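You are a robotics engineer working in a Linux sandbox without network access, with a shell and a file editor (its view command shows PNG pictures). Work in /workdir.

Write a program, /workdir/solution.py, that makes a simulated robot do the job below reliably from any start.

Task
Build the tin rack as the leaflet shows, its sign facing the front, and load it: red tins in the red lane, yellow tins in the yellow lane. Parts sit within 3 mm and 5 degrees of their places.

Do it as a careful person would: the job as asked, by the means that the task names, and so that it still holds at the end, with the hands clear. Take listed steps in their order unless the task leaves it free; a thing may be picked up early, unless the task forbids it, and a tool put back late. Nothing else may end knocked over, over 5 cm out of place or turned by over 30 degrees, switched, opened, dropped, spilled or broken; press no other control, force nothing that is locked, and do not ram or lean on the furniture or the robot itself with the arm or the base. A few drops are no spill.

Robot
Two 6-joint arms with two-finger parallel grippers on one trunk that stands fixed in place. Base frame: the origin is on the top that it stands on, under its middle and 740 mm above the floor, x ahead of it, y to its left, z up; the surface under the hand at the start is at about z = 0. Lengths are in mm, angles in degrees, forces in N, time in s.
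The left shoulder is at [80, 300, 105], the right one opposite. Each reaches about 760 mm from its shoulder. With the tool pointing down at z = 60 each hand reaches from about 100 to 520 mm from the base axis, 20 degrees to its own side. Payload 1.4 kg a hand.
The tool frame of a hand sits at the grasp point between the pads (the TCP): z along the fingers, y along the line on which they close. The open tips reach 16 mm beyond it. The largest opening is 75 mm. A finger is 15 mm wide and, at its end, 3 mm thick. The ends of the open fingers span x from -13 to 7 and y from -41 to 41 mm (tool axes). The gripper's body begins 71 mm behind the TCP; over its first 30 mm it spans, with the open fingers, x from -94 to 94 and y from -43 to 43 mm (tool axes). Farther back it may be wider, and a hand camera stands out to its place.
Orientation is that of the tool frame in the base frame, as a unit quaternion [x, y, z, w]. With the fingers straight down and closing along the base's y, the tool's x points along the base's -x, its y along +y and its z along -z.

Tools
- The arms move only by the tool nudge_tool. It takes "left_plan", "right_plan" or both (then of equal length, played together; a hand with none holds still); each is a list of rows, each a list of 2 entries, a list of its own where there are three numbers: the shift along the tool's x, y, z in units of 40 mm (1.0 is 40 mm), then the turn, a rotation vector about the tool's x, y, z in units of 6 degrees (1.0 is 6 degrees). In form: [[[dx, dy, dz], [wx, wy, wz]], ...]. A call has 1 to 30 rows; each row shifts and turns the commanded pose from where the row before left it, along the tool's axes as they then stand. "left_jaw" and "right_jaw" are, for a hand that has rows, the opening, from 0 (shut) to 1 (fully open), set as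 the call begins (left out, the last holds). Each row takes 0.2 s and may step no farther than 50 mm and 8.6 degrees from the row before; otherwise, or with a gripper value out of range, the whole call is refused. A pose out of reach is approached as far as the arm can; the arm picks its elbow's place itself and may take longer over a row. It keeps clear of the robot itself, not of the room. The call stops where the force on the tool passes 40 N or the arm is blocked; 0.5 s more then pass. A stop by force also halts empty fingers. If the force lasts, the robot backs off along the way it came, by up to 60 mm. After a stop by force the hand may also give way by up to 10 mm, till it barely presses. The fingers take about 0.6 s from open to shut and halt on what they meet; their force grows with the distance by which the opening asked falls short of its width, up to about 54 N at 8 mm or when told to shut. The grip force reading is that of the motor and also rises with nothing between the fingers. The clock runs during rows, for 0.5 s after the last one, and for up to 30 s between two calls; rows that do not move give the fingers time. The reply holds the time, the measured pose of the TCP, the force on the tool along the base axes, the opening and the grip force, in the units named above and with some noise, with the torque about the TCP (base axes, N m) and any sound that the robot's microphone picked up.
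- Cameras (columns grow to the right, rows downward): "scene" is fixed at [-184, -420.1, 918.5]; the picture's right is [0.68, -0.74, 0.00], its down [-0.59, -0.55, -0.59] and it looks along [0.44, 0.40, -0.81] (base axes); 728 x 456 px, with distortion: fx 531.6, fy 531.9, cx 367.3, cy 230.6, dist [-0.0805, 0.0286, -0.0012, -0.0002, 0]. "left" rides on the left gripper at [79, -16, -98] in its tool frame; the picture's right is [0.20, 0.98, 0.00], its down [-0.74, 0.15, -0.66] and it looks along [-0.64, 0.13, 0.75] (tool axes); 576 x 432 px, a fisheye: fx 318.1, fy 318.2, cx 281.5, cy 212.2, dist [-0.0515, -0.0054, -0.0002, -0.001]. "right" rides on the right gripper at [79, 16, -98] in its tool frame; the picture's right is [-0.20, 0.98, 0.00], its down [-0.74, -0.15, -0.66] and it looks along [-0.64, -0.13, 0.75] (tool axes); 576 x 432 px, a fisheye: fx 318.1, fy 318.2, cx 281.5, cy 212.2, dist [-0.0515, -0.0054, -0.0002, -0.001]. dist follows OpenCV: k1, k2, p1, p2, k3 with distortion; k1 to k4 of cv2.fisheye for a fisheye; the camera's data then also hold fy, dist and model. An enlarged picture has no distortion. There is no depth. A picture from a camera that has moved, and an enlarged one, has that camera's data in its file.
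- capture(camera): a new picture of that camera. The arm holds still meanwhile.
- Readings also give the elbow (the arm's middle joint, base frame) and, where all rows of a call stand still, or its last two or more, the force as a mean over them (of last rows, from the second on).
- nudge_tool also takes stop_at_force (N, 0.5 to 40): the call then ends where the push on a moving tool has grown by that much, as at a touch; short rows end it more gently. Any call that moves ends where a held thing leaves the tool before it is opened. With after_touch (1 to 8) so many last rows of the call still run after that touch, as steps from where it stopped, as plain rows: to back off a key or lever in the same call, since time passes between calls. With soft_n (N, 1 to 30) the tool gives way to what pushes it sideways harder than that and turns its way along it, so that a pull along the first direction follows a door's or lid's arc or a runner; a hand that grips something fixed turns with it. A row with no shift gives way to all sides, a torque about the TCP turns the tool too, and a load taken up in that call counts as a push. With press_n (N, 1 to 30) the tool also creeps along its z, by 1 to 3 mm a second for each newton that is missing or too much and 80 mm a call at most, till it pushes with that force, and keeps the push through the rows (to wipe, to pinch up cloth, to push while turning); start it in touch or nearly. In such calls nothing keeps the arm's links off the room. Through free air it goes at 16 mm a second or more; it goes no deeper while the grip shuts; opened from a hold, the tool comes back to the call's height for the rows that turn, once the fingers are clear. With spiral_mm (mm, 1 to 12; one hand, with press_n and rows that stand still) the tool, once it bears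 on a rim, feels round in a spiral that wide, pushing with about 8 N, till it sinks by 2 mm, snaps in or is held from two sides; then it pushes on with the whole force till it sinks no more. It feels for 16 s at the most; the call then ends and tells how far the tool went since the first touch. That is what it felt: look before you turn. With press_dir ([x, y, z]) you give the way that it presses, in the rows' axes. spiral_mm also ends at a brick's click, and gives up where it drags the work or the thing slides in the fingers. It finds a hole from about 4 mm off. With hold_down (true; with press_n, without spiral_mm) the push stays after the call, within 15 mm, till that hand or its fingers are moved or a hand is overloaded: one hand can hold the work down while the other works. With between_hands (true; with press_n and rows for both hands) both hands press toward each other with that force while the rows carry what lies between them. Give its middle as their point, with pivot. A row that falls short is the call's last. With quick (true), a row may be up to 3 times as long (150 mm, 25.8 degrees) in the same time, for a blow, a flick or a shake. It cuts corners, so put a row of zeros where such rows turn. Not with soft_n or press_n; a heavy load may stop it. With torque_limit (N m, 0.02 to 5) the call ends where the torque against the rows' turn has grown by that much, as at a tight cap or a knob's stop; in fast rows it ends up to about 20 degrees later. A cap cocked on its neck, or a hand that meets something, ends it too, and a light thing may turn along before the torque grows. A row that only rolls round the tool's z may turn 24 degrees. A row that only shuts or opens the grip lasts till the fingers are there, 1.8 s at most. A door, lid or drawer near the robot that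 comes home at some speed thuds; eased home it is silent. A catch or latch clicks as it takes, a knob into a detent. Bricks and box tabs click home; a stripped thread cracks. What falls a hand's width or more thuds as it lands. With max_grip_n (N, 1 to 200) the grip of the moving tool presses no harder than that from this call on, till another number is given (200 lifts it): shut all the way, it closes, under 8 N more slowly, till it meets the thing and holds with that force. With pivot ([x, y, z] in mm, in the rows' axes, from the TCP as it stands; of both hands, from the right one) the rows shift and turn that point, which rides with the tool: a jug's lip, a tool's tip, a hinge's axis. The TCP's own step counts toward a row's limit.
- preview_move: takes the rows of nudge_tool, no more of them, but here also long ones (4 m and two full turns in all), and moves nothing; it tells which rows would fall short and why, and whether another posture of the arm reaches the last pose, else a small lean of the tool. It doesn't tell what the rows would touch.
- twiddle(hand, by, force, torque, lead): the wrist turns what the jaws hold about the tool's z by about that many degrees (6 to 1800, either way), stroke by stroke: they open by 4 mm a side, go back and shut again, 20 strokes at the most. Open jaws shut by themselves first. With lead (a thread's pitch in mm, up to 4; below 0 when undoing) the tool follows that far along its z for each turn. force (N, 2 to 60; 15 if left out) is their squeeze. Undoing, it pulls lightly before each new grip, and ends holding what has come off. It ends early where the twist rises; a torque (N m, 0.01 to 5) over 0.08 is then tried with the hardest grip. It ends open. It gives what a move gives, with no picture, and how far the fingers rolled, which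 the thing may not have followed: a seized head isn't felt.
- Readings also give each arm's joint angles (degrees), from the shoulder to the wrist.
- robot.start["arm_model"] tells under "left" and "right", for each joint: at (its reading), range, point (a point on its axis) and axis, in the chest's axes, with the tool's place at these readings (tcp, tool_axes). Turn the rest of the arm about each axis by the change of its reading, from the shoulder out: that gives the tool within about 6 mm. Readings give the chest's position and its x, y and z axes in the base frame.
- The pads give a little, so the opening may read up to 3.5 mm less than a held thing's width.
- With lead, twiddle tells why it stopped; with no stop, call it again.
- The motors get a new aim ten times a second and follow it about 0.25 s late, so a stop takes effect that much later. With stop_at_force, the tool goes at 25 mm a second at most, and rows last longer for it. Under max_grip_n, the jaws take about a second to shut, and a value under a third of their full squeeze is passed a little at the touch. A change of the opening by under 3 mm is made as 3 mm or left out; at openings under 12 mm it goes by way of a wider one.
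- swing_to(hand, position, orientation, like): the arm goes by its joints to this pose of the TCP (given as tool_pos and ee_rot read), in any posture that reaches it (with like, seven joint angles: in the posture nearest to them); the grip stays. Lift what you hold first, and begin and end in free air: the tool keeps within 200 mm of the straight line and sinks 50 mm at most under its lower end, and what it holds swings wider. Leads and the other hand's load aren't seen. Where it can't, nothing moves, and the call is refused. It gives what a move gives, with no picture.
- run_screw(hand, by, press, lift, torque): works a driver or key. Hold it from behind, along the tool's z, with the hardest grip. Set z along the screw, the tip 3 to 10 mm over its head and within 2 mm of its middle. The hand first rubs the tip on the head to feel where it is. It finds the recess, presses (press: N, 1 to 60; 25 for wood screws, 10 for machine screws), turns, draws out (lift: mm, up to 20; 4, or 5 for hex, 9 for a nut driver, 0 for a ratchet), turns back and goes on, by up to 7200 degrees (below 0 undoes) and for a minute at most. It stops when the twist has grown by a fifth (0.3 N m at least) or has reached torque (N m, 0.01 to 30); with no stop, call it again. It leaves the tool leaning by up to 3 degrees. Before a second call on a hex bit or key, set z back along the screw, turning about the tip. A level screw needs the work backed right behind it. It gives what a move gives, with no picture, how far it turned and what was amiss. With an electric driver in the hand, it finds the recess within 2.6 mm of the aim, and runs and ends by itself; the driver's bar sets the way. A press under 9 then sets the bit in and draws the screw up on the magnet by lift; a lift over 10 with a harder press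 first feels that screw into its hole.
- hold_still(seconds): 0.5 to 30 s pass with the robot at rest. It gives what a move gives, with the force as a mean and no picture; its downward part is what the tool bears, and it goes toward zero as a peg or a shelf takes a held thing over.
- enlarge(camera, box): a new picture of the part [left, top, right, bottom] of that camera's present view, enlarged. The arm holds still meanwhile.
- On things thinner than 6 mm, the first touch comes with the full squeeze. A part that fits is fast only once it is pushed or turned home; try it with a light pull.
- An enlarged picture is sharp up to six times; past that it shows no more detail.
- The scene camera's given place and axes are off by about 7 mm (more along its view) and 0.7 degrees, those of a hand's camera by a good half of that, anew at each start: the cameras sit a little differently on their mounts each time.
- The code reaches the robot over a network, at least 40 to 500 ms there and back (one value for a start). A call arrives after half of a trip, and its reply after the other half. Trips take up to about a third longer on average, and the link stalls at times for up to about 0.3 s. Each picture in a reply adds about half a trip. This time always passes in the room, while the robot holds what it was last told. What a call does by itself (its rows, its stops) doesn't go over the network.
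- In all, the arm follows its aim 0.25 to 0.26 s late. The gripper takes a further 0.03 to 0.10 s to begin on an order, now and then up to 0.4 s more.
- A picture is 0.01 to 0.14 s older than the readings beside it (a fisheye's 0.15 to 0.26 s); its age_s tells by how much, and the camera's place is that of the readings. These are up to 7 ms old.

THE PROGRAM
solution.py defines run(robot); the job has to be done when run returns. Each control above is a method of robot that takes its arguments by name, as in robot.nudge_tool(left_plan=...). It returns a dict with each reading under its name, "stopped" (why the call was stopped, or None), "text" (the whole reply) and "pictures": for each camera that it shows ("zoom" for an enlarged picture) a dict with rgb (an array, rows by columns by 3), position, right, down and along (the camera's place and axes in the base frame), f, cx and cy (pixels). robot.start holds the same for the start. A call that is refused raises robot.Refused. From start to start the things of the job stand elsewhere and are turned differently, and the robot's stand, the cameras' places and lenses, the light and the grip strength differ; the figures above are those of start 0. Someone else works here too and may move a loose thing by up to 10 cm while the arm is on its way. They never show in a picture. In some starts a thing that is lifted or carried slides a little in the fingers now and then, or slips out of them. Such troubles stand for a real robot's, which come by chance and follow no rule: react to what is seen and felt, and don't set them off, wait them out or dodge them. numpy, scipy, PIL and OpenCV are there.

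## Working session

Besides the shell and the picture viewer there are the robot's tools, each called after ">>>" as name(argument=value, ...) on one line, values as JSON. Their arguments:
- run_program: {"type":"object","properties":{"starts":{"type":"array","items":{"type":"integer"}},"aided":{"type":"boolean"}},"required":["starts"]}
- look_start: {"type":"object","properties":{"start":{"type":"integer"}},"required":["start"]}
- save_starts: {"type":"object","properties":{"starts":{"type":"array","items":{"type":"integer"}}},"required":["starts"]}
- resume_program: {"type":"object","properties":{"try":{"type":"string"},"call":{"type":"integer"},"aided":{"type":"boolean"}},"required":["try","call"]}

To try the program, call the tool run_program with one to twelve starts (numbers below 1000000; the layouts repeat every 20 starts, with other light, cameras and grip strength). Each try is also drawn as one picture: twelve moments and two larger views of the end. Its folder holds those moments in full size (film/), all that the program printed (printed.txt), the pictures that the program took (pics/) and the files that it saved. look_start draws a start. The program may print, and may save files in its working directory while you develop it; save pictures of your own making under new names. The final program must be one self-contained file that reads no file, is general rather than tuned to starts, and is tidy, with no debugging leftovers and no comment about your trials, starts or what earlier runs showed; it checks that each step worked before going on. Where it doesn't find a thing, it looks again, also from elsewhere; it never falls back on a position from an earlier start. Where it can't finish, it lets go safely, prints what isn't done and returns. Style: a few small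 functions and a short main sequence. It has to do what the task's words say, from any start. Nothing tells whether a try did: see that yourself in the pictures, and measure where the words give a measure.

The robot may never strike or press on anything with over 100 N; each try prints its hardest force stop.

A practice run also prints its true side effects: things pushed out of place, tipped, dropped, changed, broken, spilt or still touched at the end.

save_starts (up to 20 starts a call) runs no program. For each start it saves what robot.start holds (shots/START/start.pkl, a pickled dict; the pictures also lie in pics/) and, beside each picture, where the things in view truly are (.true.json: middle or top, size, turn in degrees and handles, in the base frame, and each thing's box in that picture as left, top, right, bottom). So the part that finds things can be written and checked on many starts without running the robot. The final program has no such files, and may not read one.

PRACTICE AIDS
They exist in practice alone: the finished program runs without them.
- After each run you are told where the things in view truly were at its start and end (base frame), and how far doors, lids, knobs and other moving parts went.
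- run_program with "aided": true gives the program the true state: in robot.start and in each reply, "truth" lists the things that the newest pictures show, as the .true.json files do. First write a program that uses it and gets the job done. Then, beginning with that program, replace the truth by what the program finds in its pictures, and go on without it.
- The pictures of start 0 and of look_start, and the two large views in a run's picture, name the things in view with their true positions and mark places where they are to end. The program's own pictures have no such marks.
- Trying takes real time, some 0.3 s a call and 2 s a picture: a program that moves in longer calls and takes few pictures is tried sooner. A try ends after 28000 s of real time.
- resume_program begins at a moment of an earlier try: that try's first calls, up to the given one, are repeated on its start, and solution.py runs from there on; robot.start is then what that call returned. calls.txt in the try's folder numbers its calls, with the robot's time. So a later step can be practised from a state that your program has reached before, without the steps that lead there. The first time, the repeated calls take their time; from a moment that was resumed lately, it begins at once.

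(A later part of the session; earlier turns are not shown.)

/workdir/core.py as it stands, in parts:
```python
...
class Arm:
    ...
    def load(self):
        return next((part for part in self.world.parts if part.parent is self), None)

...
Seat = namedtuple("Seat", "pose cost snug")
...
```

```bash
cd /workdir; cat src/i_job.py devrun.py; cat sm.sh lg.sh; cat dry.py
```

```text
# ---------------------------------------------------------------- the job

ALONG = turn(Z, 90)
SLOPE = (RAMP_HIGH - RAMP_LOW) / 152
Step = namedtuple("Step", "arm part home seats")


def snug_step(arm, part, home, rests=()):
    return Step(arm, part, home, [Seat(home, 0, True)] + list(rests))


def tin_step(arm, tin, x, k):
    """Tin number k of a lane is let go a little uphill of where it will come to rest."""
    on_ramp = lambda y: shift(x, y, TOP - 5 + (RAMP_LOW + RAMP_HIGH) / 2 + SLOPE * (y - RAMP_Y) + TIN_R * np.hypot(1, SLOPE))
    y = WALL_Y - NOTCH + 3 + TIN_R + k * 2 * TIN_R / np.hypot(1, SLOPE)
    releases = product((8, 11), (0, 10, 20), (5, 9, 13)) if k == 2 else product((14, 22, 32), (0, 10), [1])
    seats = [Seat(shift(z=high) @ on_ramp(y + spare) @ turn(X, roll), spare / 150 + high / 40, True) for spare, roll, high in releases]
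    return Step(arm, tin, on_ramp(y), seats)


def leaflet(world, ramps, walls, bars, sign, reds, yellows):
    """The steps in the leaflet's order, with the parts' places in the base's frame."""
    left, right = world.arms
    rests = [Seat(shift(x, 0, TOP) @ turn(Z, yaw), 0.6 if 45 <= yaw <= 90 else 0.85, False)
             for x, yaw in product((60,), (50, 65, 120, 135, -50, -65, -120, -135, 30, 150, -30, -150))]
    steps = [snug_step(right, ramp, shift(x, RAMP_Y, TOP - 5) @ ALONG, rests) for ramp, x in zip(ramps, (-40, 40))]
    steps += [snug_step(left, wall, shift(x, WALL_Y, TOP - 8) @ ALONG) for wall, x in zip(walls, (-PITCH, 0, PITCH))]
    steps += [snug_step(left, bar, shift(0, WALL_Y + y, TOP - 8 + top - 28)) for bar, y, top in zip(bars[::-1], (NOTCH, -NOTCH), (HIGH, LOW))]
    steps += [snug_step(left, sign, shift(0, SIGN_Y, TOP - 8))]
    return steps + [tin_step(right, tin, x, k) for tins, x in ((reds, -40), (yellows, 40))
                    for k, tin in enumerate(sorted(tins, key=lambda tin: -tin.pose()[0, 3]))]


def turning_ways(base, yaw):
    """Poses of the base, lowest first, by which it could be lifted, turned by yaw and set down between its neighbours."""
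    start, obstacles = base.pose(), Obstacles(base.world.left, [base, base.world.right], floor=-99)
    turned = lambda x, y, z, share: shift(x, y, z) @ turn(Z, heading(start) + share * yaw)
    gap = lambda x, y, z, shares: min(obstacles.gap(turned(x, y, z, share), BASE.rim) for share in shares)
    home = max(product((285, 300, 315), start[1, 3] + np.arange(-50, 51, 5)), key=lambda place: gap(*place, 0, [1]))
    shares = np.linspace(0, 1, 13)
    for z in (26, 38, 55, 75):
        spot = max(product(range(200, 290, 20), home[1] + np.arange(-40, 41, 8)), key=lambda place: gap(*place, z, shares))
        way = [turned(*place, z, 0) for place in np.linspace(start[:2, 3], spot, 6)] + [turned(*spot, z, share) for share in shares]
        way += [turned(*place, z, 1) for place in np.linspace(spot, home, 6)]
        if min(obstacles.gap(T, BASE.rim) for T in way) > 7:
            yield way + [turned(*home, height, 1) for height in np.linspace(z, -2, 5)]


def turn_base(base):
    """Take the bare base by its middle rib and turn it, by a quarter or so at most, till its front is nearer the robot."""
    wanted = wrap(-90 - heading(base.pose()))
    for yaw in (wanted,) if abs(wanted) < 110 else (wanted / 2, wanted / 2 - 180 * np.sign(wanted)):
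        for way in turning_ways(base, yaw):
            tools = [shift(z=TOP + 10) @ turn(Z, side) @ DOWN for side in (90, -90)]
            room, arm, tool = max(((min(room_of(arm.joints(T @ tool)) for T in way), arm, tool)
                                   for arm, tool in product(base.world.arms, tools)), key=first)
            log("turn", yaw, way[8][:3, 3], way[-1][:3, 3], room, arm.side)
            if room > 4:
                make_way(arm.other, base.pose()[:3, 3])
                pick(base, Grip(1, arm, np.eye(4), tool, None), way[0][2, 3] + 10)
                path = [arm.nearest(T @ inv(base.pose()) @ arm.pose()) for T in way[:1] * 5 + way]
                for i in range(0, len(path), 5):
                    arm.swing(path[i:i + 5], touching=i + 5 >= len(path))
                    log("base", vector_of(base.pose()), arm.sag)
                check_grip(arm, base)
                let_go(arm, base)
                base.put(way[-1] @ shift(z=2), ON_TABLE)
                base.known = False
                return
    raise Mishap("the base can't be turned")


def at_home(step):
    across, up = misfit(step.part, step.part.world.base.pose() @ step.home)
    log("home?", step.part.known, vector_of(inv(step.part.world.base.pose() @ step.home) @ step.part.pose()), round(across, 1), round(up, 1))
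    loose = step.part.shape.round
    return step.part.parent is step.part.world.base and across < (12 if loose else 6) and up < (5 if loose else 2.7)


def bring(step):
    """Take the step's part, unless a hand has it already, put it down and see where it has come to rest."""
    part, world = step.part, step.part.world
    if part.parent in world.arms:
        arm, tool = part.parent, inv(part.pose()) @ part.parent.pose()
        grip = Grip(0, arm, np.eye(4), tool, best_seat(Obstacles(arm, [arm.other]), part, tool, step.seats)[1])
        watch(part, grip)
    else:
        grip = choose_grip(step.arm, part, step.seats)
        watch(part, grip)
        pick(part, grip)
    arm = grip.arm
    place(arm, part, grip.seat)
    if part.shape.round:
        part.put(world.base.pose() @ step.home, (1.5, 2, 1, 0.01, 1, 1), world.base)
    if grip.seat.snug:
        part.known = behold(arm, part, NUDGED)
    else:
        part.put(world.base.pose() @ grip.seat.pose, (2, 2, 0.3, 0.2, 0.2, 1), world.base)


def back_off(world):
    """Note any load that is lost, and raise any hand that is close to something."""
    for arm in world.arms:
        if arm.load:
            with suppress(Mishap):
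                check_grip(arm, arm.load)
        if Obstacles(arm).gap(arm.pose()) < 12:
            arm.line(shift(z=30) @ arm.pose())


def advance(step):
    """Do the next thing that the step needs. True once its part is seen in its place."""
    part, base = step.part, step.part.world.base
    if not base.known:
        find_again(base)
    elif abs(wrap(heading(base.pose()) + 90)) > 22 and not any(other.parent is base for other in part.world.parts):
        turn_base(base)
    elif not part.known:
        find_again(part)
    elif at_home(step):
        return True
    else:
        bring(step)
    return False


def do(step):
    world, troubled = step.part.world, False
    world.troubles = 0
    for _ in range(16):
        try:
            if troubled:
                back_off(world)
            if advance(step):
                return
            troubled = False
        except Mishap as mishap:
            log("MISHAP", mishap); trouble(step, mishap)
            world.troubles, troubled = world.troubles + 1, True
    raise Mishap("gave up")


def run(robot):
    world = World(robot)
    steps = leaflet(world, *survey(world))
    for step in steps:
        do(step)
    for arm in world.arms:
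        travel(arm, arm.park)
# ---- development helpers (never in the final file)
import pickle, time
np.set_printoptions(precision=2,suppress=True,linewidth=170)
LOG=open('log.txt','w')
def log(*a): print(*a,file=LOG,flush=True)
def truth_pose(t):
    n=t['name']; c=np.array(t['centre'],float); yaw=t['yaw']; z0=t['foot_top_z'][0]
    if n=='tin rack base': return BASE, shift(c[0],c[1],z0)@turn(Z,yaw)
    if n=='lane wall': return WALL, shift(c[0],c[1],z0)@turn(Z,yaw+90)
    if n=='cross bar': return BAR, shift(c[0],c[1],z0)@turn(Z,yaw)
    if n=='rack sign': return SIGN, shift(c[0],c[1],z0)@turn(Z,yaw)
    if n=='lane ramp': return RAMP, shift(c[0],c[1],c[2]-16)@turn(Z,yaw+90)
    if n=='tomato paste tin': return TINS['red'], shift(*c)@turn(Z,yaw)
    if n=='chilli paste tin': return TINS['yellow'], shift(*c)@turn(Z,yaw)
    return None,None
_n=[0,None,None,0]
_measure=World.measure
_init=Picture.__init__
def _pinit(self,data):
    _init(self,data); self.data=data
Picture.__init__=_pinit
def _m(self,eye,picture,thing):
    guess,cov=self.expect(eye,thing); bl=self.blockers(eye,thing)
    t0=time.process_time()
    f=_measure(self,eye,picture,thing)
    if _n[1] is not picture:
        _n[0]+=1; _n[1]=picture; _n[3]=0
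        im=cv2.resize(picture.data['rgb'][...,::-1],None,fx=1.5,fy=1.5,interpolation=cv2.INTER_CUBIC)
        _n[2]=(255*(im/255.)**0.7).astype(np.uint8)
    e=seen_edges(picture,thing.shape,f.pose,bl)
    for u,v in picture.project(apply(f.pose,e[:,:3])):
        cv2.circle(_n[2],(int((u+0.5)*24-8),int((v+0.5)*24-8)),9,(0,255,0) if f.share>=0.6 else (0,0,255),-1,cv2.LINE_AA,4)
    cv2.imwrite(f'o{_n[0]:03d}.jpg',_n[2],[1,88])
    pickle.dump(dict(pic=picture.data,name=thing.shape.name,guess=guess,cov=cov,blockers=bl,pose=f.pose,opening=eye.opening),open(f'm{_n[0]:03d}_{_n[3]}.pkl','wb')); _n[3]+=1
    log(f'  o{_n[0]:03d} {eye.side[0]} {thing.shape.name:10s} {f.share:.2f}/{f.support:.2f}/{f.count} d',vector_of(inv(guess)@f.pose),'s',np.sqrt(np.diag(cov)),f'{time.process_time()-t0:.1f}s')
    return f
World.measure=_m
class Spy:
    def __init__(s,robot): s.r=robot; s.n=0; s.spent={}; s.t0=time.time(); s.start=robot.start; s.Refused=robot.Refused
    def __getattr__(s,name):
        f=getattr(s.r,name)
        def call(**k):
            t0=time.time(); r=f(**k); s.n+=1; s.spent[name]=s.spent.get(name,0)+time.time()-t0
            if 'time' in r and name not in('capture','enlarge'): s.last=r
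            if 'truth' in r: s.truth=r['truth']
            if name not in('capture','enlarge','preview_move'):
                side='left' if 'left_plan' in k else 'right'
                o={a:(np.round(b,1).tolist() if not isinstance(b,str) else b) for a,b in k.items() if 'plan' not in a}
                extra=' '.join(l for l in r['text'].split('\n') if l.split(':')[0] not in s.start and 'mean force' not in l and 'joints allow' not in l)
                log(f"#{s.n} {r['time']:.0f}s {side[0]} {len(k.get(side+'_plan',[]))} {o or ''} p",np.array(r[side+'_tool_pos']).round(1),'f',np.array(r.get(side+'_mean force',r[side+'_wrist_force'])).round(),'q',np.array(r[side+'_joint angles'])[[0,1,3,4,5,6]].round().astype(int),'g',r[side+'_finger_gap'],r['stopped'] or '',extra[:300])
            return r
        return call

# ---- checkpoints
import copyreg, os, glob, io
def _shape_named(n,o): return hand_shape(o) if n=='hand' else globals()[n]if n in globals() else TINS[n]
class _P(pickle.Pickler):
    def persistent_id(s,o):
        if isinstance(o,Spy): return ('robot',0)
        if isinstance(o,Shape):
            for n,v in list(globals().items())+list(TINS.items()):
                if v is o: return (n,0)
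            return ('hand',75)
def checkpoint(tag,world,state):
    with open(f'ck_{tag}_{world.robot.n}.pkl','wb') as f: _P(f).dump((world,state))
    log('== checkpoint',tag,'call',world.robot.n,'real',round(time.time()-world.robot.t0),{k[:4]:round(v) for k,v in world.robot.spent.items()})
def restore(path,robot):
    class U(pickle.Unpickler):
        def persistent_load(s,k): return robot if k[0]=='robot' else _shape_named(*k)
        def find_class(s,m,n): return globals()[n] if n in('World','Arm','Part','Picture','Step','Seat') else super().find_class(m,n)
    world,state=U(open(path,'rb')).load()
    for a in world.arms: a.shape=hand_shape(round(a.opening*2)/2)
    return world,state
import sys as _sys, types as _types
_mod=_types.ModuleType('devsol'); _sys.modules['devsol']=_mod
for _c in (World,Arm,Part,Picture): _c.__module__='devsol'; setattr(_mod,_c.__name__,_c)
_st={}
def trouble(step,mishap):
    _st['n']+=1; _st['all']+=1; print('  step',_st['k'],'call',_st['world'].robot.n,mishap)
    checkpoint(f"{_st['k']}m{_st['n']}",_st['world'],(_st['found'],_st['k']))
    if _st['n']>=_st['cfg'].get('mishaps',4): raise KeyboardInterrupt
def run(robot):
    robot=Spy(robot)
    cfg=eval(open('/workdir/cfg.txt').read())
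    if cfg.get('resume'):
        path=glob.glob('/workdir/runs/%s*/ck_%s_*.pkl'%cfg['resume'])[0]
        world,(found,k0)=restore(path,robot); robot.n=int(path.split('_')[-1][:-4])
    else:
        world=World(robot); found=survey(world); k0=0
        for p in world.parts: log(p.shape.name,vector_of(p.pose()))
    steps=leaflet(world,*found); _st.update(world=world,found=found,cfg=cfg,all=0)
    try:
        for k,step in enumerate(steps):
            if k0<=k<cfg.get('until',99) and k not in cfg.get('skip',()):
                _st.update(k=k,n=0); checkpoint(k,world,(found,k))
                try: do(step)
                except KeyboardInterrupt:
                    back_off(world)
                    if any(a.load for a in world.arms) or _st['all']>=9 or not world.base.known: raise
                    print('SKIPPED step',k)
    except (KeyboardInterrupt,Mishap) as e: print('STOPPED at step',k,e); return
    checkpoint(min(cfg.get('until',99),len(steps)),world,(found,cfg.get('until',99)))
    if 'until' not in cfg:
        for arm in world.arms: travel(arm,arm.park)
    print('done, real',round(time.time()-robot.t0))
#!/bin/bash
# sm.sh RUNDIRPREFIX : one line per step
for D in $(ls -d /workdir/runs/$1*); do echo "## $D"
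python3 - $D <<'P'
import sys,re
out=''
for l in open(sys.argv[1]+'/log.txt'):
    l=re.sub(r'\s+',' ',l.strip())
    if l.startswith('=='): print(out); w=l.split(); out=f'{w[2]}@{w[4]}/{w[6]}s'
    elif l.startswith('grip'): out+=' '+l.split(' [')[0][5:]
    elif l.startswith('watch'): out+=' w'+l.split()[1]
    elif l.startswith('change'): out+=' c'+l.split()[1]
    elif l.startswith('felt'): out+=' F'+l.split()[-1]
    elif l.startswith('seen'): out+=' S'+l.split()[-1]
    elif l.startswith('home?') and float(l.split()[-2])<100: out+=' H'+'/'.join(l.split()[-2:])+('' if 'True' in l else '?')
    elif l.startswith(('MISHAP','SYNC','turn','NOTE')): out+=' '+l[:90]
    elif l.startswith('PREVIEW'): out+=' P'
    elif re.match(r'o\d+',l) and ' base ' not in l and out and not (' wall ' in l and int(out.split('@')[0].split('m')[0])>4) and not (' cross ' in l and int(out.split('@')[0].split('m')[0])>7):
        m=re.match(r'(o\d+) (\w) (.*?) ([\d.]+)/([\d.]+)/(\d+) d \[(.*?)\]',l); d=[float(x) for x in m.group(7).split()]
        if float(m.group(4))<0.7 or max(map(abs,d[:3]))>5.5 and 'c' in out[-7:]+'c' and float(m.group(4))>0 and max(map(abs,d))>6.5: out+=f' <{m.group(1)}{m.group(2)} {m.group(3)[:4]} {m.group(4)}/{m.group(5)} {[round(x) for x in d]}>'.replace(', ',',')
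print(out)
P
done
#!/bin/bash
# lg.sh RUNPREFIX FROM TO : compact log
D=$(ls -d /workdir/runs/$1* | tail -1)
sed -n "${2:-1},${3:-\$}p" $D/log.txt | grep -v "^#.* g [0-9.]* *$" | sed 's/ s \[.*//; s/  */ /g; s/np.float64//g; s/array//g' | cut -c1-${4:-200}
# kinematic dry run of the whole flow on true layouts (no pictures): finds planning failures
from devlib import *
import json,traceback
VERB=os.environ.get('V')
core.log=lambda *a: print('     ',*a) if VERB and a[0] not in('hover','change','entry','felt','seen','home?') else None
core.trouble=lambda step,m: (print('    MISHAP',step.part.shape.name,m), (_ for _ in ()).throw(KeyboardInterrupt()) if R.bump() else None)
class Robot:
    def __init__(s,start):
        s.start=start; s.t=0; s.calls=0; s.pics=0; s.T={}; s.gap={'left':75,'right':75}; s.n=0; s.thick=0; s.mingap=99
        for side in s.gap:
            T=shift(*start[side+'_tool_pos']); T[:3,:3]=Rot.from_quat(start[side+'_ee_rot']).as_matrix(); s.T[side]=T
    def bump(s): s.n+=1; return s.n>4
    def nudge_tool(s,**k):
        for side in s.gap:
            for r in k.get(side+'_plan',[]):
                v=np.r_[np.array(r[0])*40,np.array(r[1])*6]; assert np.linalg.norm(v[:3])<50 and np.linalg.norm(v[3:])<8.6,v
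                s.T[side]=s.T[side]@pose_of(v); s.t+=0.2
            if side+'_jaw' in k: s.gap[side]=k[side+'_jaw']*75 or s.thick-1
        s.t+=0.8; s.calls+=1; r={'stopped':None,'text':''}
        for side in s.gap: r.update({side+'_tool_pos':s.T[side][:3,3],side+'_ee_rot':Rot.from_matrix(s.T[side][:3,:3]).as_quat(),side+'_finger_gap':s.gap[side]})
        return r
    def preview_move(s,**k): s.t+=0.3; return {'text':''}
def snap(self,points=None): R.pics+=1; R.t+=0.4; return None
Arm.snap=snap; World.see=lambda *a,**k: True
_pick=core.pick
def pick(part,*a): R.thick=part.shape.thickness; return _pick(part,*a)
core.pick=pick
def spot(arm,picture,parts):
    for T in TRUTH.get(parts[0].shape,[]):
        missing=[p for p in parts if not p.known]; w=arm.world
        if missing and arm.lens.shows(apply(inv(arm.camera()),apply(T,parts[0].shape.rim))).mean()>0.9 and all(np.linalg.norm((p.pose()-T)[:2,3])>30 for p in w.parts if p.known and p.shape is parts[0].shape): missing[0].put(T,np.ones(6))
core.spot=spot
_travel=core.travel
def travel(arm,*a,**k):
    t0=time.process_time(); r=_travel(arm,*a,**k); dt=time.process_time()-t0
    if dt>2: print('    slow travel',round(dt,1),arm.load and arm.load.shape.name)
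core.travel=travel
def layout(s):
    things={}
    for f in glob.glob(f'/workdir/shots/{s}/**/*.true.json',recursive=True):
        t=json.load(open(f)); t=t.get('things',t) if isinstance(t,dict) else t
        for x in t: things[(x['name'],tuple(x['centre']))]=x
    out={}
    for x in things.values():
        sh,T=truth_pose(x)
        if sh: out.setdefault(sh,[]).append(T)
    out[KIT]=[out[SIGN][0]@shift(0,115,-9)]
    return out
if __name__=='__main__':
  for s in map(int,sys.argv[1].split(',')):
    TRUTH=layout(s); R=Robot(pickle.load(open(f'/workdir/shots/{s}/start.pkl','rb'))); t0=time.process_time()
    try: core.run(R); msg='ok'
    except (Mishap,KeyboardInterrupt) as e: msg='FAIL '+repr(e)+' '+' > '.join(f.name for f in traceback.extract_tb(e.__traceback__))
    print(s,msg,'sim',round(R.t),'calls',R.calls,'pics',R.pics,'cpu',round(time.process_time()-t0),flush=True)
```

```bash
cd /workdir; bash sm.sh 025_start35; bash sm.sh 027 | cut -c1-420
```

```text
## /workdir/runs/025_start35

0@45/91s turn -94.24204749574986 [200. 40.33 26. ] [300. 24.33 -2. ] 16.685038407000107 right ramp 0.75 w4.9 c1.4 F0.5 S1.2 H1.3/0.9
1@94/180s ramp 0.75 w2.16 c1.99 F-0.4 S-0.6 H0.3/-0.6
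2@121/233s wall 1.0 w1.7 c0.7 F-0.6 S-0.2 H0.7/-1.0
3@145/280s wall 1.0 w1.78 c1.37 F-0.9 S-0.9 H0.8/-0.7
4@172/340s wall 1.0 w2.18 c3.28 c1.83 F-0.3 S-0.5 H0.6/-0.5
5@204/407s cross bar 0.88 w2.65 c0.94 F-0.2 S0.3 H1.0/-0.7
6@228/457s cross bar 0.87 w4.0 c3.58 c1.6 F0.6 S0.8 H0.8/0.1
7@258/526s sign 0.62 w5.22 c2.75 F-0.3 S0.3 H1.6/-0.4
8@280/573s red tin 0.84 c4.28 c0.69 F-0.6 S-1.2 H1.6/0.7
9@308/632s red tin 0.88 c1.48 F-1.7 S-1.9 H1.0/-0.2
10@334/692s red tin 0.46 c3.14 c0.79 F-1.5 S-3.7 H2.1/0.4
11@359/750s yellow tin 0.85 c2.39 F2.0 S1.2 H2.1/-0.1
12@383/813s yellow tin 0.88 c1.98 F0.8 S-1.2 H2.2/-0.3
13@409/872s yellow tin 0.47 c2.87 F0.1 S-0.1 H1.8/-0.5
14@433/924s
## /workdir/runs/027_start41

0@43/109s ramp 0.75 w6.68 c2.45 F4.9 S6.4 c0.77 F0.4 S1.1 H1.4/0.0
1@76/191s ramp 0.4 w1.81 H73.9/5.1 ramp 0.75 w1.65 c3.73 c1.29 F-0.9 S-0.5 H0.7/-0.3
2@120/294s wall 1.0 w1.91 c1.35 F2.3 S5.3 c2.25 F7.2 c1.02 F7.9 c1.29 F7.6 c1.09 F0.1 S0.3 H1.0/-0.9
3@191/465s wall 1.0 w1.41 c0.68 F-0.6 S-0.4 H0.5/-0.7
4@213/514s wall 1.0 w2.24 c1.24 F7.0 c1.38 F7.7 c0.72 F5.5 S6.0 c1.31 F0.0 S-0.0 H0.7/-0.3
5@270/658s cross bar 0.87 w2.72 c1.77 F-0.2 S0.3 H0.5/0.1
6@298/720s cross bar 0.87 w5.99 c0.89 F-0.2 S-0.1 H0.7/-0.8
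7@328/783s sign 0.62 w6.95 c0.9 F10.9 c0.89 F11.6 c1.29 F11.0 c1.06 F11.2 c1.52 F11.2 c2.04 F11.7 c1.13 F11.3 c1.52 F11.5 c1.47 F11.7 MISHAP the sign doesn't go in
7m1@415/992s H4.8/41.9 w8.13 c1.42 F9.2 c2.59 F8.0 c1.94 F7.3 c1.55 F7.0 c1.33 F7.0 c9.08 c3.15 c2.28 F6.9 c2.8 F5.4 S5.4 c2.61 F5.5 S5.7 c1.58 F5.9 S5.9 MISHAP the sign doesn't go in
7m2@511/1233s H7.2/35.1 w7.03 c1.14 F-1.0 S-1.2 H0.4/-1.0
8@531/1275s red tin -0.24 <o139l red  0.66/0.36 [13,21,3,0,0,-4]> <o140l red  0.05/0.02 [0,0,0,0,0,0]> <o140l red  0.56/0.24 [2,-12,-7,0,0,-1]> <o140l red  0.05/0.02 [0,0,0,0,0,0]> MISHAP the red tin is not where it was
8m1@538/1294s <o141l red  0.15/0.06 [1,1,0,0,0,0]> <o141l red  0.40/0.10 [-3,-13,0,0,0,-2]> <o142l red  0.89/0.68 [9,1,0,0,0,-3]> <o142l red  0.94/0.86 [-9,-1,0,0,0,-4]> red tin 0.76 <o143r red  0.64/0.23 [-4,-3,-1,0,0,1]> <o144r red  0.67/0.48 [-1,0,0,0,0,0]> c2.94 F1.6 S-0.0 H1.7/0.4
9@578/1358s red tin 0.36 <o150r red  0.61/0.40 [-1,-1,0,0,0,0]> c3.07 c1.13 F0.3 <o154r red  0.68/0.39 [0,0,0,0,0,0]> S0.1 H1.2/-0.3
10@608/1407s red tin 0.56 <o156l red  0.68/0.46 [3,4,1,0,0,1]> c4.12 c2.19 F-3.3 S-3.5 H2.8/0.5
11@638/1467s yellow tin 0.76 c1.69 F-1.3 S-1.2 <o168r yell 0.67/0.51 [0,0,0,0,0,0]> H0.6/0.0
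12@668/1518s yellow tin 0.88 <o170r yell 0.65/0.33 [1,1,-1,0,0,0]> c1.28 F-0.4 S-1.0 H1.0/-0.1
13@694/1561s yellow tin 0.31 <o176r yell 0.54/0.15 [0,0,0,0,0,0]> <o176r yell 0.54/0.15 [0,0,0,0,0,0]> MISHAP the yellow tin is not where it was
13m1@699/1571s yellow tin 0.31 c2.32 F0.1 S-0.6 H1.0/0.1
14@727/1624s
## /workdir/runs/027_start42

0@40/88s ramp 0.75 w6.44 c1.36 F0.3 S0.3 H1.9/0.3
1@65/146s ramp 0.75 w1.82 c1.52 F-0.7 S-0.1 H0.7/-0.1
2@90/201s wall 1.0 w1.73 c0.97 F-1.3 S-0.3 H1.6/0.1
3@118/262s wall 1.0 w1.64 c1.41 F-1.2 S-0.6 H1.1/0.0
4@148/320s wall 1.0 w2.43 c4.08 c1.45 F3.3 S5.2 c0.72 F0.6 S0.9 H0.8/-0.4
5@191/413s cross bar 0.87 w3.28 c2.35 F-0.8 S-1.2 H2.0/-1.3
6@221/480s cross bar 0.87 w4.11 c2.51 F0.2 S0.2 H1.5/-1.5
7@248/540s sign 0.62 w5.01 c2.56 F9.7 c1.36 F-0.7 S0.2 H1.8/-0.2
8@281/623s red tin 0.88 c1.1 F0.9 S-0.4 H1.0/0.8
9@308/682s red tin 0.88 MISHAP the rack is not where it was
9m1@324/712s c2.06 F-0.7 S-1.5 H1.2/-0.7
10@352/772s red tin 0.34 <o091r red  0.68/0.48 [1,0,-2,0,0,0]> <o092r red  0.54/0.35 [1,1,1,0,0,0]> c2.91 F-1.5 S-2.5 H1.1/-0.0
11@379/829s yellow tin 0.88 c2.2 F-0.4 S-0.7 <o102r yell 0.61/0.35 [-1,-1,-1,0,-3,-1]> H2.3/0.8
12@404/890s yellow tin 0.88 <o104r yell 0.47/0.06 [0,1,0,0,0,0]> c1.93 F-1.4 S-1.5 H0.6/-0.2
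13@431/945s yellow tin 0.4 <o110r yell 0.59/0.20 [0,-1,0,0,0,0]> c1.39 F-1.7 S-1.6 H2.9/-0.8
14@458/999s
## /workdir/runs/027_start43

0@45/103s ramp 0.4 w3.89 ramp 0.75 w2.33 c3.29 c0.86 F4.4 S4.9 c1.74 F5.8 <o028r ramp 0.69/0.14 [0,0,0,0,0,0]> c1.41 F0.5 S0.4 H1.3/0.1
1@114/253s ramp 0.15 w1.87 ramp 0.21 w1.93 H73.9/5.0 ramp 0.75 w1.69 c1.82 F5.2 c2.99 F6.6 <o045r ramp 0.60/0.17 [0,0,0,0,0,0]> c1.14 F-0.1 S0.1 H0.7/-0.3
2@188/399s wall 1.0 w1.71 c3.77 c0.94 F0.2 S-0.6 H0.8/-0.7
3@220/463s wall 1.0 w1.73 c3.64 c0.63 F-1.3 S-0.7 H0.5/-0.6
4@252/528s wall 1.0 w2.13 c4.82 c1.82 F-0.8 S-0.4 H0.6/-0.2
5@286/601s cross bar 0.88 w3.07 c4.12 c1.26 F-0.2 S-0.2 H1.8/-0.4
6@322/686s cross bar 0.87 w3.86 <o086r cros 0.10/0.05 [0,0,2,0,1,0]> <o086r cros 0.14/0.04 [-9,-2,4,0,6,-1]> <o086r cros 0.96/0.88 [5,1,-16,0,-21,0]> c6.91 c1.24 F12.0 c1.25 F11.4 c1.33 F0.4 <o095r cros 0.69/0.32 [0,0,0,0,0,0]> S-0.0 H0.7/-0.8
7@379/813s sign 0.63 w5.16 c1.66 F-0.4 S-0.7 H1.4/-0.6
8@406/866s red tin 0.78 <o104r red  0.64/0.36 [2,2,-2,0,0,0]> <o105r red  0.67/0.54 [1,0,0,0,0,0]> c1.8 F40.9 c2.18 F39.6 <o109r red  0.27/0.07 [0,0,0,0,0,0]> c5.73 c0.53 F35.0 <o111r red  0.17/0.11 [0,0,-1,0,0,0]> <o111r red  0.50/0.24 [1,0,9,0,1,0]> <o111r red  0.57/0.25 [1,0,9,0,2,0]> MISHAP the red tin in the hand can't be made out
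8m1@452/966s H24.4/59.5 <o112r red  0.31/0.13 [0,0,-1,0,0,0]> <o113r red  0.00/0.00 [0,0,0,0,0,0]> <o113r red  0.45/0.07 [0,0,0,0,0,0]> <o113r red  0.69/0.33 [0,0,-2,0,-1,0]> MISHAP the red tin in the hand can't be made out
8m2@458/979s H38.5/88.9 c5.39 <o116r red  0.69/0.35 [0,0,0,0,0,0]> c2.21 F36.9 <o117r red  0.50/0.16 [-1,0,-2,0,-1,0]> c2.71 F35.0 MISHAP the red tin has turned in the fingers
8m3@486/1036s H31.7/66.6 <o118r red  0.29/0.23 [0,0,-1,0,0,0]> MISHAP the red tin has turned in the fingers
8m4@490/1042s
```

```bash
cd /workdir; D=$(ls -d runs/027_start41); grep -n "^red tin\|^yellow tin\|^ramp\|^base" $D/log.txt | head -12; awk '/checkpoint 8 call/,/checkpoint 9 call/' $D/log.txt | grep -v "^#" | cut -c1-170 | head -40; ls $D | grep -v "^m[0-9]\|^o[0-9]\|^ck_"; python3 - <<'P'
import json,glob
for f in glob.glob('/workdir/shots/1/**/*scene*.true.json',recursive=True):
    t=json.load(open(f)); t=t.get('things',t) if isinstance(t,dict) else t
    for x in t: print(x['name'],x['centre'],x.get('yaw'),x.get('size'))
P
```

```text
82:base [345.82 126.07  -0.09  -0.04  -0.04 -79.83]
90:ramp [ 341.33 -282.78   10.44    1.06   -0.09    1.25]
91:ramp [ 329.42 -377.1     8.45    2.58    8.86 -143.19]
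92:red tin [ 249.15 -102.33   35.95    0.      0.    -88.46]
93:red tin [425.96 -97.91  35.54  -0.08  -0.09 -88.54]
94:red tin [ 736.82  370.5    36.     -0.01   -0.   -151.42]
95:yellow tin [ 339.73 -203.59   35.94    0.03   -0.03   91.39]
96:yellow tin [ 251.34 -205.76   36.38    0.04    0.04  -88.53]
97:yellow tin [ 424.34 -200.14   35.93    0.08    0.08  -88.28]
== checkpoint 8 call 531 real 1275 {'nudg': 898, 'prev': 38, 'capt': 145, 'enla': 135}
home? True [-126.93  483.13  -23.82    0.01    0.1   -71.98] 549.3 -24.5
grip red tin -0.24 [-12.     0.    -5.69] [ 0.71  0.   -0.71] [ 0.   -0.94 -0.34] [-40.   -21.    64.86  10.     0.     0.  ] left
  o139 l red tin    0.66/0.36/50 d [12.86 21.1   2.96  0.22  0.22 -3.56] s [35.09  5.68  4.76  0.31  0.7   3.33] 0.2s
  o140 l red tin    0.05/0.02/42 d [ 0.03  0.01 -0.15 -0.01 -0.01 -0.  ] s [2.59 1.55 3.76 0.29 0.65 0.46] 0.1s
  o140 l red tin    0.56/0.24/50 d [  2.36 -11.61  -7.39  -0.12   0.43  -1.15] s [6.53 6.2  4.81 3.01 3.07 5.02] 0.2s
  o140 l red tin    0.05/0.02/42 d [ 0.03  0.01 -0.15 -0.01 -0.01 -0.  ] s [2.59 1.55 3.76 0.29 0.65 0.46] 0.1s
MISHAP the red tin is not where it was
== checkpoint 8m1 call 538 real 1294 {'nudg': 910, 'prev': 39, 'capt': 149, 'enla': 135}
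  o141 l red tin    0.15/0.06/68 d [ 0.62  1.28 -0.16  0.02 -0.03 -0.12] s [3.55 2.92 4.97 0.23 0.71 0.56] 0.1s
  o141 l red tin    0.40/0.10/68 d [ -3.05 -13.49  -0.14   0.03  -0.31  -2.19] s [6.97 6.67 5.8  3.01 3.08 5.03] 0.1s
  o142 l red tin    0.89/0.68/64 d [ 8.61  1.16 -0.24  0.03 -0.02 -3.49] s [7.23 7.69 3.29 0.49 0.56 5.01] 0.1s
  o142 l red tin    0.94/0.86/63 d [-9.07 -1.12 -0.3  -0.03  0.04 -3.83] s [7.23 7.69 3.29 0.49 0.56 5.01] 0.1s
home? True [263.02   4.5  -24.89   0.07   0.14  -9.56] 268.0 -24.4
grip red tin 0.76 [ 0.   0.  -2.5] [-0.42  0.   -0.91] [0. 1. 0.] [-40.   -21.    64.86  10.     0.     0.  ] right
  o143 r red tin    0.64/0.23/72 d [-3.76 -3.18 -0.63 -0.13  0.    0.82] s [3.3  4.13 2.6  0.48 0.55 0.99] 0.2s
  o143 r red tin    0.83/0.69/72 d [-3.19 -2.91 -1.13  0.2  -1.9   1.05] s [6.85 7.28 3.97 3.04 3.05 5.1 ] 0.2s
  o144 r red tin    0.67/0.48/70 d [-0.82  0.22 -0.19 -0.14  0.22 -0.03] s [1.64 1.75 1.66 3.01 0.42 0.35] 0.1s
  o145 r base       1.00/1.00/40 d [-0.36  1.43  1.63  0.17  0.27 -0.19] s [2.63 2.57 3.22 0.37 0.42 0.37] 0.1s
  o145 r cross bar  0.75/0.14/102 d [ 0.2  -0.03  0.14 -0.02 -0.04 -0.12] s [1.12 0.61 0.79 0.29 0.2  0.27] 0.1s
  o145 r cross bar  0.94/0.88/128 d [ 0.74  0.72 -0.34  0.14 -0.03 -0.11] s [1.26 0.68 0.71 0.4  0.4  0.44] 0.1s
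  o145 r wall       0.91/0.46/76 d [ 0.09 -0.13  0.11 -0.13 -0.01 -0.07] s [0.23 0.43 0.29 1.76 0.13 0.14] 0.2s
  o145 r wall       0.99/0.92/147 d [ 0.19  0.07 -0.07 -0.04  0.02  0.1 ] s [0.24 0.34 0.23 1.75 0.11 0.12] 0.1s
  o145 r wall       0.00/0.00/0 d [ 0.  0. -0. -0. -0.  0.] s [0.25 0.27 0.28 1.75 0.1  0.09] 0.0s
  o145 r red tin    0.80/0.64/51 d [ 0.69 -0.04  0.05 -0.02  0.75 -0.58] s [2.25 0.62 2.25 0.71 1.66 0.72] 0.1s
hover 3.91 [ 0.24  1.   -0.04  0.02 -0.14 -0.03]
hover 3.04 [-0.17  0.27  0.88 -0.32  0.27 -0.05]
hover 1.23 [-0.08  0.12 -0.8   0.46  0.05 -0.14]
hover 1.52 [ 0.1   0.45 -0.6   0.54  0.11  0.37]
  o146 r base       0.96/0.46/26 d [-0.73  1.25  0.98  0.19  0.21 -0.07] s [1.95 1.7  2.92 0.34 0.4  0.21] 0.2s
  o146 r cross bar  0.69/0.15/108 d [ 0.24 -0.1   0.14  0.04 -0.08 -0.17] s [1.12 0.62 0.77 0.28 0.2  0.24] 0.1s
  o146 r cross bar  0.97/0.94/113 d [ 1.21  0.41  0.08  0.06 -0.03 -0.19] s [1.08 0.54 0.53 0.35 0.25 0.34] 0.1s
  o146 r wall       0.88/0.67/74 d [ 0.1  -0.18  0.07  0.03  0.01 -0.07] s [0.26 0.46 0.29 0.52 0.12 0.13] 0.1s
  o146 r wall       0.98/0.96/145 d [ 0.12  0.07 -0.03  0.17 -0.    0.06] s [0.25 0.36 0.23 0.46 0.11 0.12] 0.1s
  o146 r wall       0.00/0.00/0 d [ 0.  0.  0.  0. -0. -0.] s [0.27 0.27 0.27 1.8  0.1  0.09] 0.0s
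  o146 r red tin    0.84/0.65/51 d [ 0.19  0.03  0.03 -0.01  0.01 -0.11] s [1.35 0.2  1.03 0.7  0.75 0.29] 0.1s
change 2.94
hover 0.93 [ 0.09 -0.21 -0.02  0.03 -0.13 -0.07]
hover 1.36 [-0.07 -0.45  1.1  -0.52  0.09 -0.03]
hover 1.35 [ 0.04  0.06  0.4  -0.52 -0.22 -0.08]
calls.txt
film
film.png
log.txt
pics
printed.txt
solution.py
tin rack base [353.0, 121.0, 11.0] -81.0 [200.0, 244.0, 21.0]
lane wall [332.0, 523.0, 51.0] -96.0 [6.0, 210.0, 83.0]
lane wall [327.0, 477.0, 51.0] -96.0 [6.0, 210.0, 83.0]
lane wall [322.0, 432.0, 51.0] -96.0 [6.0, 210.0, 83.0]
cross bar [318.0, 386.0, 27.0] -6.0 [196.0, 6.0, 36.0]
cross bar [313.0, 340.0, 27.0] -6.0 [196.0, 6.0, 36.0]
lane ramp [341.0, -285.0, 25.0] -89.0 [34.0, 152.0, 32.0]
lane ramp [331.0, -379.0, 24.0] 126.0 [34.0, 152.0, 32.0]
tomato paste tin [251.0, -104.0, 36.0] -90.0 [53.0, 53.0, 70.0]
tomato paste tin [339.0, -104.0, 36.0] -90.0 [53.0, 53.0, 70.0]
tomato paste tin [427.0, -103.0, 36.0] -90.0 [53.0, 53.0, 70.0]
chilli paste tin [252.0, -204.0, 36.0] -90.0 [53.0, 53.0, 70.0]
chilli paste tin [340.0, -204.0, 36.0] -90.0 [53.0, 53.0, 70.0]
chilli paste tin [428.0, -203.0, 36.0] -91.0 [53.0, 53.0, 70.0]
rack sign [308.0, 294.0, 27.0] -6.0 [140.0, 3.0, 36.0]
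tin board [340.0, -217.0, 9.0] -89.0 [310.0, 280.0, 17.0]
```

```bash
cd /workdir
python3 - <<'P'
import json,glob
for s in range(20):
    things={}
    for f in glob.glob(f'/workdir/shots/{s}/**/*.true.json',recursive=True):
        t=json.load(open(f)); t=t.get('things',t) if isinstance(t,dict) else t
        for x in t: things[(x['name'],tuple(x['centre']))]=x
    g=lambda n:[(int(x['centre'][0]),int(x['centre'][1]),int(x['yaw'])) for x in things.values() if x['name']==n]
    tins=g('tomato paste tin')+g('chilli paste tin')
    print(s,g('tin rack base'),'ramps',g('lane ramp'),'tinx',min(t[0] for t in tins),max(t[0] for t in tins),'sign',g('rack sign'), set(x['name'] for x in things.values())-{'tin rack base','lane ramp','tomato paste tin','chilli paste tin','rack sign','lane wall','cross bar','tin board'})
P
```

```text
0 [(318, 66, -94)] ramps [(279, -310, 80), (317, -409, 47)] tinx 235 428 sign [(275, 241, -9)] set()
1 [(353, 121, -81)] ramps [(341, -285, -89), (331, -379, 126)] tinx 251 428 sign [(308, 294, -6)] set()
2 [(304, 98, -103)] ramps [(342, -280, -92), (356, -366, -92)] tinx 257 436 sign [(348, 293, 0)] set()
3 [(318, 132, -85)] ramps [(556, -334, 80), (287, -364, -10)] tinx 239 419 sign [(343, 287, 2)] {'plywood parts board'}
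4 [(323, 27, -91)] ramps [(310, -344, -96), (263, -445, 128)] tinx 231 416 sign [(297, 190, 4)] set()
5 [(307, 81, -84)] ramps [(291, -429, 90), (484, -329, 115)] tinx 257 433 sign [(345, 245, 0)] {'plywood parts board'}
6 [(270, 90, -97)] ramps [(280, -305, -88), (384, -416, -41)] tinx 187 366 sign [(295, 245, 0)] {'plywood parts board'}
7 [(339, 28, 104)] ramps [(381, -493, 59), (348, -356, 97)] tinx 257 433 sign [(303, 203, -1)] set()
8 [(284, 118, -84)] ramps [(551, -302, 11), (267, -355, 47)] tinx 188 368 sign [(299, 293, 2)] {'plywood parts board'}
9 [(338, 67, -95)] ramps [(356, -312, 88), (538, -351, 84)] tinx 241 417 sign [(337, 253, -1)] {'plywood parts board'}
10 [(323, 0, -83)] ramps [(314, -375, -95), (346, -490, 172)] tinx 233 416 sign [(346, 190, 1)] {'plywood parts board'}
11 [(366, 44, 91)] ramps [(157, -111, -13), (324, -382, -83)] tinx 250 430 sign [(296, 201, -1)] set()
12 [(295, 117, -94)] ramps [(540, -306, 107), (270, -385, 70)] tinx 187 365 sign [(300, 299, 6)] {'plywood parts board'}
13 [(269, 31, -87)] ramps [(298, -335, -91), (234, -488, -108)] tinx 211 389 sign [(282, 193, -4)] set()
14 [(359, -20, -87)] ramps [(605, -347, 63), (292, -474, 84)] tinx 230 417 sign [(305, 152, -7)] {'plywood parts board'}
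15 [(295, 28, 5)] ramps [(345, -338, -90), (469, -447, -30)] tinx 257 433 sign [(345, 195, 0)] {'plywood parts board'}
16 [(319, 102, -86)] ramps [(339, -251, -89), (270, -366, -136)] tinx 248 425 sign [(345, 291, 9)] {'plywood parts board'}
17 [(350, 41, -96)] ramps [(250, -404, -156), (354, -453, 165)] tinx 226 408 sign [(317, 199, 3)] set()
18 [(349, 35, -82)] ramps [(334, -355, -90), (460, -455, 66)] tinx 244 421 sign [(345, 195, 0)] {'plywood parts board'}
19 [(330, 139, -89)] ramps [(322, -233, -97), (386, -351, 40)] tinx 244 431 sign [(288, 295, -5)] set()
```

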